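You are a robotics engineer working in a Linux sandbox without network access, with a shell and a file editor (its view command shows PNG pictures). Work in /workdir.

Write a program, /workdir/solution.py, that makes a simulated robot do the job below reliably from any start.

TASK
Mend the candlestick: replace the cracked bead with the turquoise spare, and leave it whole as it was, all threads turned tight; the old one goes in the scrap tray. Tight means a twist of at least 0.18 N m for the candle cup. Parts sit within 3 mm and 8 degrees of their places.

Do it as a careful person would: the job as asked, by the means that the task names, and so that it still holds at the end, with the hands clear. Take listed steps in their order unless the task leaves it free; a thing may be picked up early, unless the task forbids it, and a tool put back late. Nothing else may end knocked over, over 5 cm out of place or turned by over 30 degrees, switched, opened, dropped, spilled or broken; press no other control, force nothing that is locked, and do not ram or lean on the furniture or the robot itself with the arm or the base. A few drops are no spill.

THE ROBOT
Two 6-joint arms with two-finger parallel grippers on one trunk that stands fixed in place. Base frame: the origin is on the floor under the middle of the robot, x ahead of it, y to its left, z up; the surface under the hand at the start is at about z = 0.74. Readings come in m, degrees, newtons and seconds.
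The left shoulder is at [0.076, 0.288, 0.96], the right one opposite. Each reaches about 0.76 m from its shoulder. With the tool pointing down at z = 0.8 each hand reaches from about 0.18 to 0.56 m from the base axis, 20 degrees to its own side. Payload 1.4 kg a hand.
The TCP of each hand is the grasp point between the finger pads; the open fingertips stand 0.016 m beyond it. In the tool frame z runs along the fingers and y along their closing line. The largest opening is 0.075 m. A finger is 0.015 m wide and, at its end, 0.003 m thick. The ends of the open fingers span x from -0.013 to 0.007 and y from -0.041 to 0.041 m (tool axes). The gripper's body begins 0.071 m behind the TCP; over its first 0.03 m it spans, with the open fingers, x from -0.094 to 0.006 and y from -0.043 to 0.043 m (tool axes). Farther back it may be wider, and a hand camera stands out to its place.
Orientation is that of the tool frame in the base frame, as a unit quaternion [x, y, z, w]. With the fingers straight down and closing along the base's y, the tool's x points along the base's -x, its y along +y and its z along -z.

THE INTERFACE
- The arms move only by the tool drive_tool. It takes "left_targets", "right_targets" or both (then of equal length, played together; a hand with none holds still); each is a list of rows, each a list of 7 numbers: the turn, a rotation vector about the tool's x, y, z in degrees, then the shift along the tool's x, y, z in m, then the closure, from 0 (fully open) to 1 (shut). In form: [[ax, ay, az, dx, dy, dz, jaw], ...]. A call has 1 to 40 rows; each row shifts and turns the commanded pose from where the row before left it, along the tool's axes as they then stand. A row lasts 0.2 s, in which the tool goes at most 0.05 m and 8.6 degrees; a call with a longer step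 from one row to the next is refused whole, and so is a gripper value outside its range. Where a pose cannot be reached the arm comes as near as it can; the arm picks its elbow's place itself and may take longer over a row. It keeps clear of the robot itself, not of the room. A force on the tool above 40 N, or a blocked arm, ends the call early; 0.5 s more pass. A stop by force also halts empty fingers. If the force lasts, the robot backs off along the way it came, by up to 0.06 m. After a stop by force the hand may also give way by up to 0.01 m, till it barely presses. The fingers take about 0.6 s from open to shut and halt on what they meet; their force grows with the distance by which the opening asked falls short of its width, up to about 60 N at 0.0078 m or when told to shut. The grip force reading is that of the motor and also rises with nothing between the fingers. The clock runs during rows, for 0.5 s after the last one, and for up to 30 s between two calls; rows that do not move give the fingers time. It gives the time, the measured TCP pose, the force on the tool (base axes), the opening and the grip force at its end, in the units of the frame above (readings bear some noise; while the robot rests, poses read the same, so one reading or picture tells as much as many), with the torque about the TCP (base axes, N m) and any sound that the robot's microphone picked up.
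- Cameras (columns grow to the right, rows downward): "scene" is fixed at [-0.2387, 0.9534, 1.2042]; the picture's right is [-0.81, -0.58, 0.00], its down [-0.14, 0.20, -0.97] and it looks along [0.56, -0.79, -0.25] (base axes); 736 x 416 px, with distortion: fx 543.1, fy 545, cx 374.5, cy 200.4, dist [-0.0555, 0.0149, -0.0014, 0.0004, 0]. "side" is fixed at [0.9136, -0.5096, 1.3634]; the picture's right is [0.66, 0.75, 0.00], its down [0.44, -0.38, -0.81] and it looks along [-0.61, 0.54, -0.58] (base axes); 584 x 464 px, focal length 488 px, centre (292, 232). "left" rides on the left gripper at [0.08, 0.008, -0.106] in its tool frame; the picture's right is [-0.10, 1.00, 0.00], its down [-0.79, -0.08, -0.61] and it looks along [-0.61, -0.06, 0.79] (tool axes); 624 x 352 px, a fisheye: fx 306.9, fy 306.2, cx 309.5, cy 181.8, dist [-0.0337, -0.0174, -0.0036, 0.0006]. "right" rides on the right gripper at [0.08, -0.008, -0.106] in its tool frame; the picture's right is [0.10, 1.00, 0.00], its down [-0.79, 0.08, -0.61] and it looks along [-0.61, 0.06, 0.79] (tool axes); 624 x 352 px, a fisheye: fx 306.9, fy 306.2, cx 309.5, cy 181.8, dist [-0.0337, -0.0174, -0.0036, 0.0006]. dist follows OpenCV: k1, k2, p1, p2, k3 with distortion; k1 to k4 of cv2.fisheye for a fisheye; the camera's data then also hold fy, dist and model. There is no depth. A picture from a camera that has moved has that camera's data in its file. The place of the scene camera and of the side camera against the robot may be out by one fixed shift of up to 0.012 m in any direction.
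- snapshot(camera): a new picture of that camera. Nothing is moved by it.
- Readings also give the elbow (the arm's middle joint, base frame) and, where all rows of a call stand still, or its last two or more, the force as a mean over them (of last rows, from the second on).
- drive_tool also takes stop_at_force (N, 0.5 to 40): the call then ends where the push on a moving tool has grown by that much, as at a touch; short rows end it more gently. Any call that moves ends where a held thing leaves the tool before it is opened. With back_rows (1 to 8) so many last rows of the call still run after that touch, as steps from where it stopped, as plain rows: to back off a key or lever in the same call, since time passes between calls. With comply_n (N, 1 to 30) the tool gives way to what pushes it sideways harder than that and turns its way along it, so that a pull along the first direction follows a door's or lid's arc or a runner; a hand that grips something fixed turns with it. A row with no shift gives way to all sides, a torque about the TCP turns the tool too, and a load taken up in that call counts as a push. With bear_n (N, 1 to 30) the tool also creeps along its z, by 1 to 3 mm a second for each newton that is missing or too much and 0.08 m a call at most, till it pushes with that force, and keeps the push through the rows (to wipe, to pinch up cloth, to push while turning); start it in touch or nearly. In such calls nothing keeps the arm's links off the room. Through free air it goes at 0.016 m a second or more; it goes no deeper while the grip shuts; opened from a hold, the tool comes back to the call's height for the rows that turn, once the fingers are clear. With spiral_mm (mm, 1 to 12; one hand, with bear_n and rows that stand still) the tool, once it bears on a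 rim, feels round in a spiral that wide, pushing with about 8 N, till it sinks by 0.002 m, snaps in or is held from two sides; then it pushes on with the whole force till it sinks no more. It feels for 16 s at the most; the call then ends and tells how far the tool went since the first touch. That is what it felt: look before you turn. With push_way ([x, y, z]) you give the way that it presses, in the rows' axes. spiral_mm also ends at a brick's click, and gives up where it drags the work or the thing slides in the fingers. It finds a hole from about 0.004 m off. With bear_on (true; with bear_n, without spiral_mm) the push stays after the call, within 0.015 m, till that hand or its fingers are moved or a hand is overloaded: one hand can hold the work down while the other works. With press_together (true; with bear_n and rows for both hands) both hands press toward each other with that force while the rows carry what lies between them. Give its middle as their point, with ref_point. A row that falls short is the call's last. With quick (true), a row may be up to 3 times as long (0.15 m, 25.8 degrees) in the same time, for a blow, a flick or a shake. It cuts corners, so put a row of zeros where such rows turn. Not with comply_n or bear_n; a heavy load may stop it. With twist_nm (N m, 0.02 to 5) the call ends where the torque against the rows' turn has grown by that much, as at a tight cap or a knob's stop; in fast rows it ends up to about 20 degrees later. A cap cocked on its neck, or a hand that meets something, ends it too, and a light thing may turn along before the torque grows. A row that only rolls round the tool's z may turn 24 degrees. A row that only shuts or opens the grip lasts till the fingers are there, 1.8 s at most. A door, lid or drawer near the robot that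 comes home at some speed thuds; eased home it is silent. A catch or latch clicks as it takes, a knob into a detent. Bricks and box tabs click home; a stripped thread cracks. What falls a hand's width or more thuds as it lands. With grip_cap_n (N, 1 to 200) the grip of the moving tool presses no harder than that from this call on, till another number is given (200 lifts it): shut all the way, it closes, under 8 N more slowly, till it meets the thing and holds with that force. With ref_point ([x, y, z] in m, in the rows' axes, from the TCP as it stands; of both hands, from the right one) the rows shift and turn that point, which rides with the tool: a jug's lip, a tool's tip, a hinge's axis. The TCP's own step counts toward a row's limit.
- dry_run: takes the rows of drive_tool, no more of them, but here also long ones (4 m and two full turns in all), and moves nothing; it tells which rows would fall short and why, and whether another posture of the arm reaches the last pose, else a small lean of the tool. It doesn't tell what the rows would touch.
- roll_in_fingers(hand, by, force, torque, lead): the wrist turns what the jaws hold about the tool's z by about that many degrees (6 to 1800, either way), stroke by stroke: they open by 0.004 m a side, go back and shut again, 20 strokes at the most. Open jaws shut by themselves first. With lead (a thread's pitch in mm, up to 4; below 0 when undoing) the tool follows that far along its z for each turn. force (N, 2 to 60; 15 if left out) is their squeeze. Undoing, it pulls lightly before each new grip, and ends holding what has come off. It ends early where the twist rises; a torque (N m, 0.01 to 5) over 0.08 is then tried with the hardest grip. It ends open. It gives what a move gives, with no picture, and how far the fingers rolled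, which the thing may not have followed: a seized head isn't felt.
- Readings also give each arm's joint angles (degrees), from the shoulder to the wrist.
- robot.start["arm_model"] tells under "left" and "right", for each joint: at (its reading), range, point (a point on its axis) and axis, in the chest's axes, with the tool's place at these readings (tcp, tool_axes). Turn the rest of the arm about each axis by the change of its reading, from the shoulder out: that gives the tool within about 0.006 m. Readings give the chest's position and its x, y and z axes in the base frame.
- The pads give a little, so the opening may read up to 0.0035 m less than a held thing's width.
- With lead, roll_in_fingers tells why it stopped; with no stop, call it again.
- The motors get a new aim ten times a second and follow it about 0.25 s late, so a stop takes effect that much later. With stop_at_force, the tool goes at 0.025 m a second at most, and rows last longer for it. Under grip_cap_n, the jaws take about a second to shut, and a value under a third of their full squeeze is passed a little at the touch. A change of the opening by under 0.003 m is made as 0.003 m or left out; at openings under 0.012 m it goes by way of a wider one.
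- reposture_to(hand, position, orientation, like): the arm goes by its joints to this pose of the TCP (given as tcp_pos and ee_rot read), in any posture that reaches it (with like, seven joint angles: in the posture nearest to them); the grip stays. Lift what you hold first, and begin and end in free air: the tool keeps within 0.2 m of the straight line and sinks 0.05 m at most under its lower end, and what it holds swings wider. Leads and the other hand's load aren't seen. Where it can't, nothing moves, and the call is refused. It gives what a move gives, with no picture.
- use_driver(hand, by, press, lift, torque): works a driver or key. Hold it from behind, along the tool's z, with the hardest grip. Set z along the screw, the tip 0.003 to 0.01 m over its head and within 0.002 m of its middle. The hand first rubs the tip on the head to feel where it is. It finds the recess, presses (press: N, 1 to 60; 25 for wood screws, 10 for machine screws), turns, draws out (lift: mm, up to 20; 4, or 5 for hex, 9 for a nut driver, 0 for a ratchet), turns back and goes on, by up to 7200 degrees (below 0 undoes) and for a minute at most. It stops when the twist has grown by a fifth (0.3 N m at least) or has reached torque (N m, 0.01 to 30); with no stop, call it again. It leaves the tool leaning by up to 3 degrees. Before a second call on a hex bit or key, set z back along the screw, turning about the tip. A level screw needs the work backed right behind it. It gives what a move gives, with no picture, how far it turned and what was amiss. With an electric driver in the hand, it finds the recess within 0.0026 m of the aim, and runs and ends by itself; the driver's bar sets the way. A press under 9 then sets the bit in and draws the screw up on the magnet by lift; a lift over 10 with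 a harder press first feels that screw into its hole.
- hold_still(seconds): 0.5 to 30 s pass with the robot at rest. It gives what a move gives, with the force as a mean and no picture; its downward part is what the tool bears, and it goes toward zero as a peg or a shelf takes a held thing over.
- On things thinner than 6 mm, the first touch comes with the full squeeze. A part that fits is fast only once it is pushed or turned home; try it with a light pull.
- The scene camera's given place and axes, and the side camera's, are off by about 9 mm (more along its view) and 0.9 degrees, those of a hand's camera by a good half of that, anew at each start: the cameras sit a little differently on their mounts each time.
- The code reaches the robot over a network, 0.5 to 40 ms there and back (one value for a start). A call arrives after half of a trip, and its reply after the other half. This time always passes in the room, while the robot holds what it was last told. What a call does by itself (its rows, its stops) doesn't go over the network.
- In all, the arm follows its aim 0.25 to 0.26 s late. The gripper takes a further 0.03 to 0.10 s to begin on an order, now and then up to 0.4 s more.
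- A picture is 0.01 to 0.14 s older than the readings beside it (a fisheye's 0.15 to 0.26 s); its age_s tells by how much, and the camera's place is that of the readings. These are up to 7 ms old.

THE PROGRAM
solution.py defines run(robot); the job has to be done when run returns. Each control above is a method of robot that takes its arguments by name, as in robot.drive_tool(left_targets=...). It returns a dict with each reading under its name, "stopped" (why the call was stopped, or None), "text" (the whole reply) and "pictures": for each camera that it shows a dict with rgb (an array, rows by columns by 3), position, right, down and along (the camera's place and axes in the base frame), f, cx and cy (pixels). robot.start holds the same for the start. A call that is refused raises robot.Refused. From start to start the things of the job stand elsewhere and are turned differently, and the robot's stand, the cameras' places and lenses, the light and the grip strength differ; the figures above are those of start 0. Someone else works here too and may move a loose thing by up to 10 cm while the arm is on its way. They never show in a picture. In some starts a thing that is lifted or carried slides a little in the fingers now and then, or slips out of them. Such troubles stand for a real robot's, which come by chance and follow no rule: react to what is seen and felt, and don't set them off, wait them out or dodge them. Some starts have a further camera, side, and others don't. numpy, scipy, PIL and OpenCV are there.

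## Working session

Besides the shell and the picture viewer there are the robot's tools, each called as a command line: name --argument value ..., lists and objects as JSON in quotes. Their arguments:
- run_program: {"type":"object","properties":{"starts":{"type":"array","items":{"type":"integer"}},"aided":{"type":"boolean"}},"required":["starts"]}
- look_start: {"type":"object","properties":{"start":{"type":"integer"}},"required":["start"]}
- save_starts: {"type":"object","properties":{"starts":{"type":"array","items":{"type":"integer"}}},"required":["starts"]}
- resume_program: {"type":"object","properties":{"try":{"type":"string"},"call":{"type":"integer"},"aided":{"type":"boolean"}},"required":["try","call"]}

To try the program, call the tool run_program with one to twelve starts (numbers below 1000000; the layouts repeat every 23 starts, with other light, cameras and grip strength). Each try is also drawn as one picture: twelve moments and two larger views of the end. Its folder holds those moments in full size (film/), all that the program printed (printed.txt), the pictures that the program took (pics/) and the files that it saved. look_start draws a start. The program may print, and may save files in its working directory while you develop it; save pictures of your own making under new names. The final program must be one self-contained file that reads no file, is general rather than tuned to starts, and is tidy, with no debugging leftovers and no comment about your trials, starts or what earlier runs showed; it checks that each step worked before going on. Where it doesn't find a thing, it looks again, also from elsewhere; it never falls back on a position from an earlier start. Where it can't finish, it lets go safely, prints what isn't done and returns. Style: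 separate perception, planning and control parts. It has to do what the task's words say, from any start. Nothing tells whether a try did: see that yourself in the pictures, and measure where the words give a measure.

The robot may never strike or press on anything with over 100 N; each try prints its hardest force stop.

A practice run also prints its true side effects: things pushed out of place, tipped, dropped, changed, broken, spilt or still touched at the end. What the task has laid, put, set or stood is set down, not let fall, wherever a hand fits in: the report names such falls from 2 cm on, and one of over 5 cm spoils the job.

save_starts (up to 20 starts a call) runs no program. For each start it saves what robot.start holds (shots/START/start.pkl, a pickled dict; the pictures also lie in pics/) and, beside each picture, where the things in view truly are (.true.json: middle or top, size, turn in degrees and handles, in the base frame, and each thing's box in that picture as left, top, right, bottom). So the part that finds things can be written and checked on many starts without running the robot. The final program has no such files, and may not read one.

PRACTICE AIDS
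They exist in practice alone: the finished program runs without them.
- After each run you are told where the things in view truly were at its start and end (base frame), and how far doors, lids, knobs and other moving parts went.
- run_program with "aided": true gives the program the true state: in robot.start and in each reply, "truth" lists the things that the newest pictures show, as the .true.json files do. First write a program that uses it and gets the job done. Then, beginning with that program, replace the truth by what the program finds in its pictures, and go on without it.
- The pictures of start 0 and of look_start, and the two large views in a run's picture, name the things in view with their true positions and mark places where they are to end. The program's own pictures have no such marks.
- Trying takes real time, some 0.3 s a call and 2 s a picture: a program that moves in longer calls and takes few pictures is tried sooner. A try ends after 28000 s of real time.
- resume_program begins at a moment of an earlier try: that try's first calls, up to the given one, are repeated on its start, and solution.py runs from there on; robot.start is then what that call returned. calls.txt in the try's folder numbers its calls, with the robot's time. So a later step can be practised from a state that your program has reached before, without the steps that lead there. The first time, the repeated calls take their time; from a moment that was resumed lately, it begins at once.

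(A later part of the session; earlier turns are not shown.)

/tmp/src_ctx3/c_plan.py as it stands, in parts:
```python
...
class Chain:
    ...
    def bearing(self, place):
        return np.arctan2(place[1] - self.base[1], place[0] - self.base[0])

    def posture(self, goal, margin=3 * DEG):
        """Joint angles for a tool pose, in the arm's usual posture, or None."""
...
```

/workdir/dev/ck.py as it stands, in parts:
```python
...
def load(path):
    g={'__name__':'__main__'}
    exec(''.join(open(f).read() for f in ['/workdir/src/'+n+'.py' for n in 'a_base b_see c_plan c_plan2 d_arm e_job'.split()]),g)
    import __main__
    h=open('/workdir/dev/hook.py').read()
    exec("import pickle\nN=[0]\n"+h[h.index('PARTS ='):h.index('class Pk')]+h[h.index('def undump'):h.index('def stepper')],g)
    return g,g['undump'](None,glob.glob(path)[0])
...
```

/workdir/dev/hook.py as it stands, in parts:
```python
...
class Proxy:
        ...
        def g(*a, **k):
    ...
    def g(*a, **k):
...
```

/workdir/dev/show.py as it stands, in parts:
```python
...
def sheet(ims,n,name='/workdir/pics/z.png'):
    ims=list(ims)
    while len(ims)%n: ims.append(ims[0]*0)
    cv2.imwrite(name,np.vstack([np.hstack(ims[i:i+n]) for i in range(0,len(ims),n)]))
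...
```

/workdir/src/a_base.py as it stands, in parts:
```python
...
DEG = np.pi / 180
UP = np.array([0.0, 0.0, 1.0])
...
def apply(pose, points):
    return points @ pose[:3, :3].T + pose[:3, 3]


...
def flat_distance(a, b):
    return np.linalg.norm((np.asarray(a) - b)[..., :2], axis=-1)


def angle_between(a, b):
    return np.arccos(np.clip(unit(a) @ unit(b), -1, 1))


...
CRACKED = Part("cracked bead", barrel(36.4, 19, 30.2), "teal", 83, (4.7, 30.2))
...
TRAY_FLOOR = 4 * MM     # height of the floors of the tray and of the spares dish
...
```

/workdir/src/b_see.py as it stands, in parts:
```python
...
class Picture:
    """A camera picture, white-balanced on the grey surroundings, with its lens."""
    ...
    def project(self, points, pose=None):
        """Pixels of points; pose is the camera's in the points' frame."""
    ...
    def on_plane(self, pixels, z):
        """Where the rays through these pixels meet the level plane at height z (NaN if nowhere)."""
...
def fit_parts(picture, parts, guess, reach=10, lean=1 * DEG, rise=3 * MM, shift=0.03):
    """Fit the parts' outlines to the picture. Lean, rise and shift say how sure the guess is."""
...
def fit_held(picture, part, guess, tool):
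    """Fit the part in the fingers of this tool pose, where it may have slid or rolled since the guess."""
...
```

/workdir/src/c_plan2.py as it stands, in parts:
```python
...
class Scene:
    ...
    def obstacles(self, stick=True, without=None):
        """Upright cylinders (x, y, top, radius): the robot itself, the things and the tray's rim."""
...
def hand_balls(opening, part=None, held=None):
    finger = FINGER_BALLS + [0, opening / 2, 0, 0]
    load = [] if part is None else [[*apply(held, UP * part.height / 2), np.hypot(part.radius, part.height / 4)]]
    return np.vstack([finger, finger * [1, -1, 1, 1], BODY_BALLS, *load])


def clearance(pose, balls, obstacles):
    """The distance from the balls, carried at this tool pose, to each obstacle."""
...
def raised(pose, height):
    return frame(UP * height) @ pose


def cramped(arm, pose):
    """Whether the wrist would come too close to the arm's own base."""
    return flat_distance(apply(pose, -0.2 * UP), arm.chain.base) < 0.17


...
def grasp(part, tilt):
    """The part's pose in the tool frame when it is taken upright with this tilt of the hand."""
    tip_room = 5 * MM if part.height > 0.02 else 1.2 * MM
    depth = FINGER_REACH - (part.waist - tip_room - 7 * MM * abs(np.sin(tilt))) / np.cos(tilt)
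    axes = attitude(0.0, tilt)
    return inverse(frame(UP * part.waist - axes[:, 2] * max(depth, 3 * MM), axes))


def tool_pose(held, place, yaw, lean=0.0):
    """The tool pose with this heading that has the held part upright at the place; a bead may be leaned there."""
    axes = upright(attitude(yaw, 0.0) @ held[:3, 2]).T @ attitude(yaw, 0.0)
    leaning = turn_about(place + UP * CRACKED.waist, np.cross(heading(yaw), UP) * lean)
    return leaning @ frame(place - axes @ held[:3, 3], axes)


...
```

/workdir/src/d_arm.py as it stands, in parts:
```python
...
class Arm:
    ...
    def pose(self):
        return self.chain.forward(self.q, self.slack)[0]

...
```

```bash
cd /workdir && cat > /tmp/f2.py <<'E'
import sys;sys.path.insert(0,'/workdir')
from dev.ck import *
S,job=load('runs/031_start174/ck282.pkl');globals().update({k:v for k,v in S.items() if k[0]!='_'})
np.set_printoptions(precision=3,suppress=True,linewidth=200)
sc=job.scene;print(sc.foot,sc.tray[:3,3],np.degrees(np.arctan2(sc.tray[1,0],sc.tray[0,0])),{p.name:v for p,v in sc.loose.items()})
from dev.lay import L
print(L[13].get('scrap tray'),L[13]['candlestick foot']['centre'])
held=grasp(CRACKED,14*DEG);ob=sc.obstacles(without=CRACKED);balls=hand_balls(.0484)
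for a in job.arms:
  mid=sc.tray[:3,3]+UP*TRAY_FLOOR;print(a.side,flat_distance(mid,a.chain.base))
  for lean in (-46,-34,-24,-12,0,12,22,30):
    row=[]
    for sw in (-80,-60,-45,-30,-15,0,15,30,45,60,80):
        p=tool_pose(held,mid,a.chain.bearing(mid)+sw*DEG,lean*DEG);c=np.minimum(clearance(p,balls,ob),clearance(raised(p,.072),balls,ob))
        k=np.argmin(c);row.append(f"{c[k]*1e3:4.0f}{'R' if k<3 else 'S' if k<9 else 'T' if k<33 else 'P'}{'c' if cramped(a,p) else ' '}{' ' if a.chain.posture(p,4*DEG) is not None else 'x'}{' ' if a.chain.posture(raised(p,.072),4*DEG) is not None else 'X'}")
    print(f'{lean:4d}',*row)
E
python3 /tmp/f2.py
```

```text
[0.383 0.045 0.749] [0.205 0.26  0.749] 150.0 {'turquoise spare': array([0.543, 0.033, 0.751]), 'candle cup': array([0.418, 0.221, 0.747]), 'drip pan': array([0.339, 0.2  , 0.745]), 'rondelle': array([0.362, 0.28 , 0.746])}
{'name': 'scrap tray', 'centre': [0.216, 0.258, 0.755], 'size': [0.12, 0.1, 0.03], 'yaw': -30.0, 'tilt': 0, 'foot_top_z': [0.74, 0.77], 'box': [307, -38, 434, 69]} [0.387, 0.046, 0.814]
left 0.1504160895649131
 -46  -16R      -4T      -5T      -3T       0T      -3T      -5T      -4T      -3T       1T       1T   
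 -34  -15R       2T      -0T       1R      -4R      -8R     -10R      -9R      -6R      -0R      10R   
 -24  -13Rc      4R      -2R     -14R     -24R     -31R     -33R     -32R     -26R     -17R      -1Rc  
 -12  -11Rc      0Rc    -14Rc    -32Rc    -46Rc    -55Rc    -59Rc    -56Rc    -49Rc    -36Rc    -12Rc  
   0   -8Rc     -5Rc    -24Rc    -47Rc    -64Rc    -76Rc    -81Rc    -78Rc    -68Rc    -52Rc    -22Rc  
  12   -5Rc     -9Rc    -32Rc    -58Rcx   -79Rcx   -93Rcx   -98Rcx   -95Rcx   -83Rc    -64Rc    -30Rc  
  22   -3R x   -13Rc    -37Rcx   -65Rcx   -88Rcx  -102Rcx  -108Rcx  -105Rcx   -92Rcx   -72Rc    -34R   
  30   -1R xX  -15Rc    -39Rcx   -69Rcx   -92RcxX -108RcxX -114RcxX -110Rcx   -97Rcx   -76Rc    -37R x 
right 0.5784678037713085
 -46   -3T xX   -4T xX   -3T xX    1T xX    1T xX    1T xX   -3T xX  -29R xX  -56R xX  -77R xX  -91R xX
 -34   -9R xX   -9R xX   -5R xX    0R xX    7R xX    8T xX   -2R xX  -27R xX  -49R xX  -67R xX  -79R xX
 -24  -33R xX  -31R xX  -26R xX  -17R xX   -5R xX    6R xX   -2R xX  -24R xX  -43R xX  -58R xX  -67R xX
 -12  -58R xX  -56R xX  -48R xX  -35R xX  -18R xX    1R xX   -2R xX  -19R xX  -34R xX  -44R xX  -50R xX
   0  -80R xX  -77R xX  -67R xX  -51R xX  -29R xX   -5R xX   -3R xX  -14R xX  -23R xX  -28R xX  -29R xX
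  12  -97R xX  -94R xX  -82R xX  -63R  X  -38R     -10R      -3R      -8R  X  -11R xX  -11R xX   -7R xX
  22 -108R xX -104R  X  -91R     -70R     -43R     -15R      -3R      -2R      -0R       4R  X    7T xX
  30 -113R xX -110R     -96R     -74R     -46R     -18R      -4R       2R       5T       5T       7T xX
```

```bash
cd /workdir && ls shots/13/pics shots/36/pics; python3 - <<'E'
import cv2,numpy as np,glob
ims=[cv2.imread(f) for f in ['shots/13/pics/000_scene.png','start0/pics/000_side.png']]
ims=[cv2.resize(i,None,fx=520/i.shape[0],fy=520/i.shape[0]) for i in ims]
cv2.imwrite('pics/z.png',np.hstack(ims))
E
```

```text
shots/13/pics:
000_left.json
000_left.png
000_left.true.json
000_right.json
000_right.png
000_right.true.json
000_scene.json
000_scene.png
000_scene.true.json
000_side.json
000_side.png
000_side.true.json

shots/36/pics:
000_left.json
000_left.png
000_left.true.json
000_right.json
000_right.png
000_right.true.json
000_scene.json
000_scene.png
000_scene.true.json
000_side.json
000_side.png
000_side.true.json
```

View /workdir/pics/z.png

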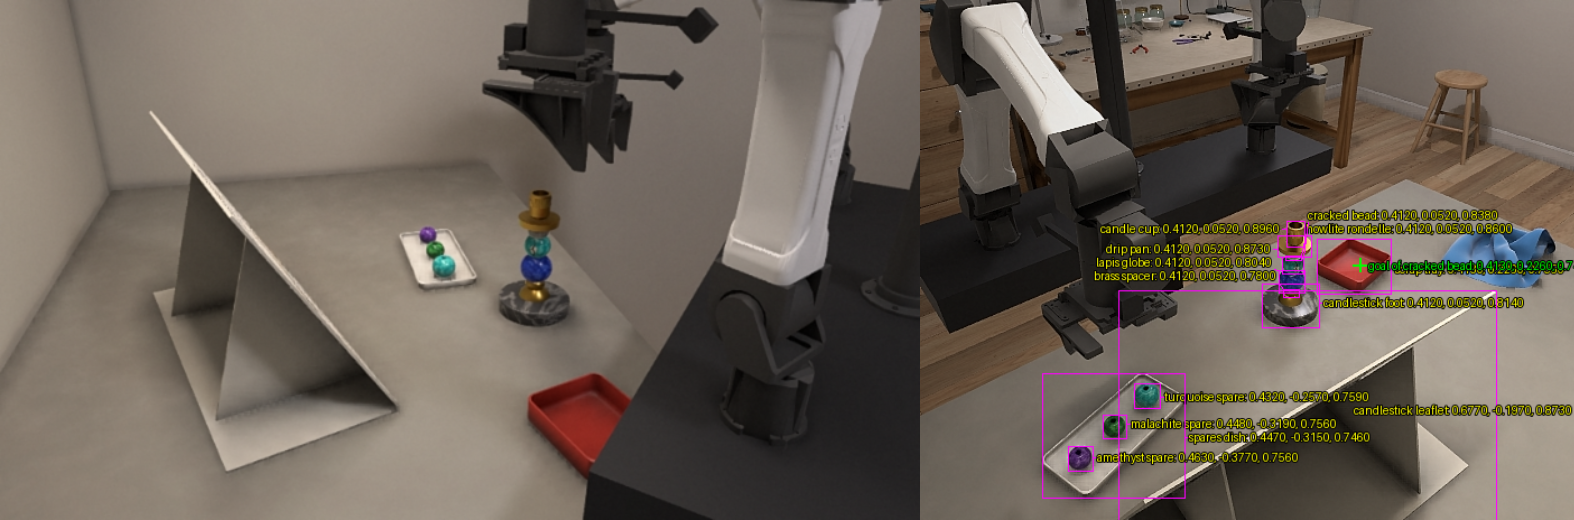

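```bash
cd /workdir && cat > /tmp/f3.py <<'E'
import sys;sys.path.insert(0,'/workdir')
from dev.show import *
S=src();globals().update({k:v for k,v in S.items() if k[0]!='_'})
ims=[]
for s,c in((13,'scene'),(13,'side'),(36,'scene'),(0,'side'),(5,'side'),(7,'scene')):
    d=pickle.load(open(f'shots/{s}/start.pkl','rb'))['pictures'].get(c)
    if d is None: continue
    p=Picture(d);im=np.clip((d['rgb'][...,::-1]/255.)**.6*255,0,255).astype(np.uint8).copy()
    for x,z,col in((.135,.893,(0,255,0)),(.135,.81,(0,0,255))):
        for u in p.project(np.linspace([x,-.42,z],[x,.42,z],43)): cv2.circle(im,tuple(np.round(u).astype(int).tolist()),1,col,-1)
    o=np.zeros((464,736,3),np.uint8);o[:im.shape[0],:im.shape[1]]=im[:464,:736];ims.append(o)
sheet(ims[:4],2)
E
python3 /tmp/f3.py
```

```text
(no output)
```

View /workdir/pics/z.png

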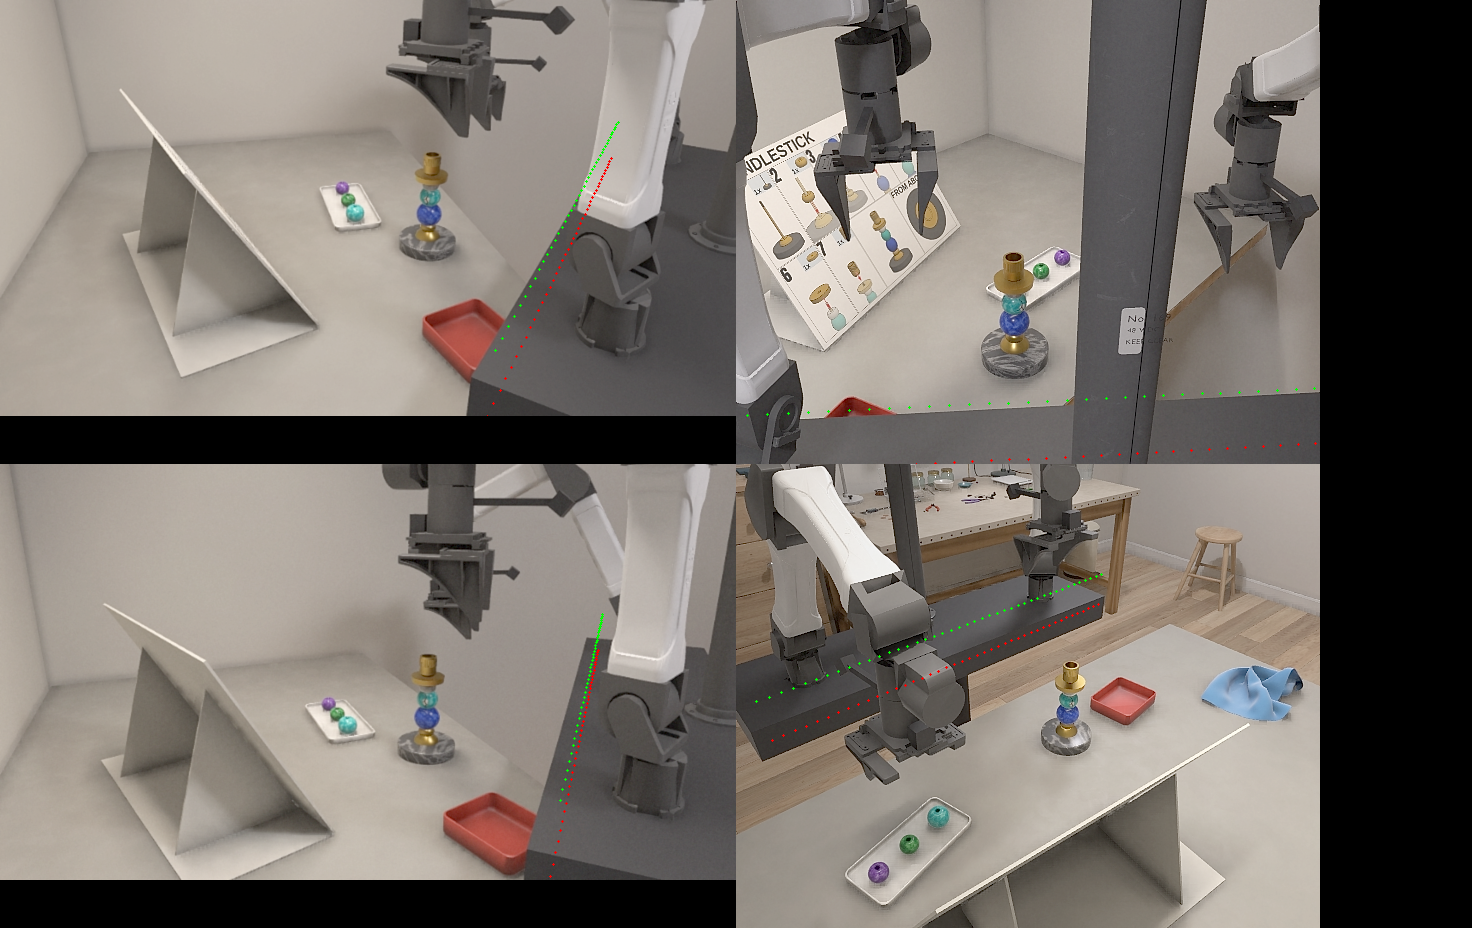

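```bash
cd /workdir && cat > /tmp/f4.py <<'E'
import sys;sys.path.insert(0,'/workdir')
from dev.show import *
S=src();globals().update({k:v for k,v in S.items() if k[0]!='_'})
np.set_printoptions(precision=3,suppress=True)
for s,c,px in((36,'scene',[(527,386),(588,176)]),(13,'scene',[(473,380),(560,225)]),(0,'side',[(367,133),(19,261)]),(13,'side',[(100,416),(500,396)]),(0,'side',[(367,154),(25,296)])):
    p=Picture(pickle.load(open(f'shots/{s}/start.pkl','rb'))['pictures'][c])
    print(s,c,[ (z,p.on_plane(px,z)[:,0]) for z in (.80,.82,.84,.86,.88)])
E
python3 /tmp/f4.py | sed 's/array//g'
```

```text
36 scene [(0.8, ([0.163, 0.163])), (0.82, ([0.16, 0.16])), (0.84, ([0.157, 0.157])), (0.86, ([0.155, 0.154])), (0.88, ([0.152, 0.151]))]
13 scene [(0.8, ([0.168, 0.166])), (0.82, ([0.162, 0.16 ])), (0.84, ([0.156, 0.154])), (0.86, ([0.149, 0.148])), (0.88, ([0.143, 0.142]))]
0 side [(0.8, ([0.098, 0.057])), (0.82, ([0.127, 0.087])), (0.84, ([0.156, 0.118])), (0.86, ([0.185, 0.148])), (0.88, ([0.214, 0.179]))]
13 side [(0.8, ([0.222, 0.223])), (0.82, ([0.201, 0.203])), (0.84, ([0.181, 0.183])), (0.86, ([0.161, 0.162])), (0.88, ([0.141, 0.142]))]
0 side [(0.8, ([0.185, 0.162])), (0.82, ([0.211, 0.189])), (0.84, ([0.237, 0.216])), (0.86, ([0.263, 0.242])), (0.88, ([0.288, 0.269]))]
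```

```bash
cd /workdir && cat > /tmp/f5.py <<'E'
import sys;sys.path.insert(0,'/workdir')
from dev.show import *
S=src();globals().update({k:v for k,v in S.items() if k[0]!='_'})
for d in sorted(glob.glob('runs/03[01]_*'))[int(sys.argv[1])::2]:
    R=Run(S,d[5:]);ref=None;out={}
    for i,e in enumerate(R.L):
        if not e['tag0'].endswith('miss'): ref=None;continue
        if ref is None: ref=e['held'];key=(e['n'],e['part'].split()[-1][:3]);out[key]=[]
        if len(out[key])>=9: continue
        e,p=R.get(e['n']);part=R.P[e['part']];g=e['tool']@ref
        s0=fit_parts(p,[part],g,3,1e-5,1e-6,1e-6).score;f=fit_held(p,part,g,e['tool'])
        v=e['tool'][:3,:3].T@(apply(f.pose,f.pivot)-apply(g,f.pivot));a=angle_between(f.pose[:3,2],g[:3,2])/DEG
        out[key].append(f"{s0*100:.0f}/{f.score*100:.0f}:{np.linalg.norm(v)*1e3:.1f}"+(f"r{a:.0f}" if a>4 else ''))
        del e['pic']
    for k,v in out.items():
        if k[1]=='cup' or any(float(x.split(':')[1].split('r')[0])>1.5 or 'r' in x for x in v): print(d[5:8],d[-3:],k[1],*v)
E
(python3 /tmp/f5.py 0 > /tmp/o0 &  python3 /tmp/f5.py 1 > /tmp/o1; wait); cat /tmp/o0 /tmp/o1 | sort -k3,3
```

```text
030 139 cup 67/67:0.3 63/61:0.5 60/58:0.5 62/56:0.4 59/58:0.5 59/58:0.6 63/57:0.5 58/56:0.5 60/57:0.7
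030 142 cup 69/71:0.2 61/62:0.3 60/60:0.5 62/62:0.2 63/62:0.3 63/63:0.2 64/63:0.3 63/62:0.2 63/62:0.9
030 143 cup 65/63:0.9 64/64:0.6 67/66:0.5 66/65:0.5 65/65:0.4 58/65:1.5
030 144 cup 65/65:0.7 61/60:0.7 59/60:0.7 61/61:0.6 61/59:0.6 62/62:0.6 48/64:2.1
030 150 cup 70/72:0.8 64/64:0.6 65/64:0.5 66/65:0.6 50/58:1.4
030 152 cup 74/75:0.5 66/66:0.9 66/66:0.9 52/67:1.9
030 155 cup 70/67:0.6 61/62:1.1 58/56:1.2 58/59:1.1 48/65:2.1
030 157 cup 8/65:3.0 3/57:3.0 5/56:3.0 4/55:2.8 4/60:3.0
030 158 cup 62/69:1.4 59/66:1.3 57/65:1.3 60/65:1.3 58/65:1.4 58/65:1.3 50/63:2.0
031 153 cup 68/68:0.7 3/64:3.7 3/64:3.6 3/64:3.7 3/64:3.7 3/63:3.7 3/64:3.7 3/64:3.7 3/63:3.7
031 161 cup 55/57:0.8 54/53:0.1 53/52:0.1 52/53:0.9
031 161 cup 57/58:0.4 47/45:1.2 39/38:1.0 43/48:2.0r6 43/47:2.0r6 43/46:1.6r6 47/46:1.5 47/47:1.4 51/50:1.3
031 164 cup 63/61:0.1 52/54:0.4 54/55:0.5 55/56:0.7 42/53:2.3
031 169 cup 66/66:0.6 63/62:0.6 66/66:0.3 64/64:0.3 49/64:2.6
031 170 cup 74/71:0.1 58/56:0.6 59/57:0.6 55/57:1.6
031 177 cup 33/37:1.0 41/50:1.4r6 45/52:1.9r6 41/49:1.9r6 36/46:2.0r7 35/45:2.0r7 43/51:2.2r7 36/42:2.5r6 35/36:1.9
031 177 cup 36/36:1.7 41/47:1.9r6 39/42:1.6 37/42:1.5 42/43:1.6 39/42:1.5 42/43:1.5 34/40:1.8r7 35/40:1.9r7
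031 177 cup 36/38:1.3 43/50:1.6r6 41/41:1.4 46/46:1.4 44/46:1.3 43/44:1.4 36/43:2.0r7 35/42:1.9r7 39/50:1.8r7
031 177 cup 38/39:1.4 44/49:2.2r6 43/42:1.7 46/46:1.5 46/45:1.7 35/47:2.3r7 39/47:2.4r7 38/50:2.4r7 30/38:2.2r7
031 179 cup 73/72:0.6 69/69:0.4 50/67:2.6
031 180 cup 64/61:0.9 56/54:1.3 57/55:1.2 50/50:0.9 52/52:1.1 53/51:1.0 49/50:0.5
031 183 cup 24/72:1.6 18/67:1.6 18/67:1.6 17/63:2.1
030 139 ron 86/87:1.5 88/88:1.7 90/91:1.5 80/85:1.6 93/93:1.1
030 142 ron 68/95:2.6 77/95:2.5 74/94:2.4 78/95:2.4 72/95:2.5
030 143 ron 45/85:3.5 44/82:3.5 45/81:3.5 45/84:3.3 51/83:3.5
030 150 ron 48/85:2.1 52/88:1.8 55/90:2.0 57/91:1.9 54/92:1.9 54/89:1.9 55/89:1.8 54/88:1.9 56/88:1.9
031 164 ron 86/81:1.0 79/79:1.2 77/82:1.7 80/85:1.6 83/83:1.2
031 177 ron 61/76:2.4 62/79:2.3 58/78:2.4 59/78:2.4 59/78:2.4 58/78:2.5 62/78:2.4 57/79:2.4
030 157 spa 53/52:1.7 52/53:1.3 57/57:1.1 58/59:1.3 57/58:1.3 55/58:1.5 59/58:1.4 60/62:1.3
```

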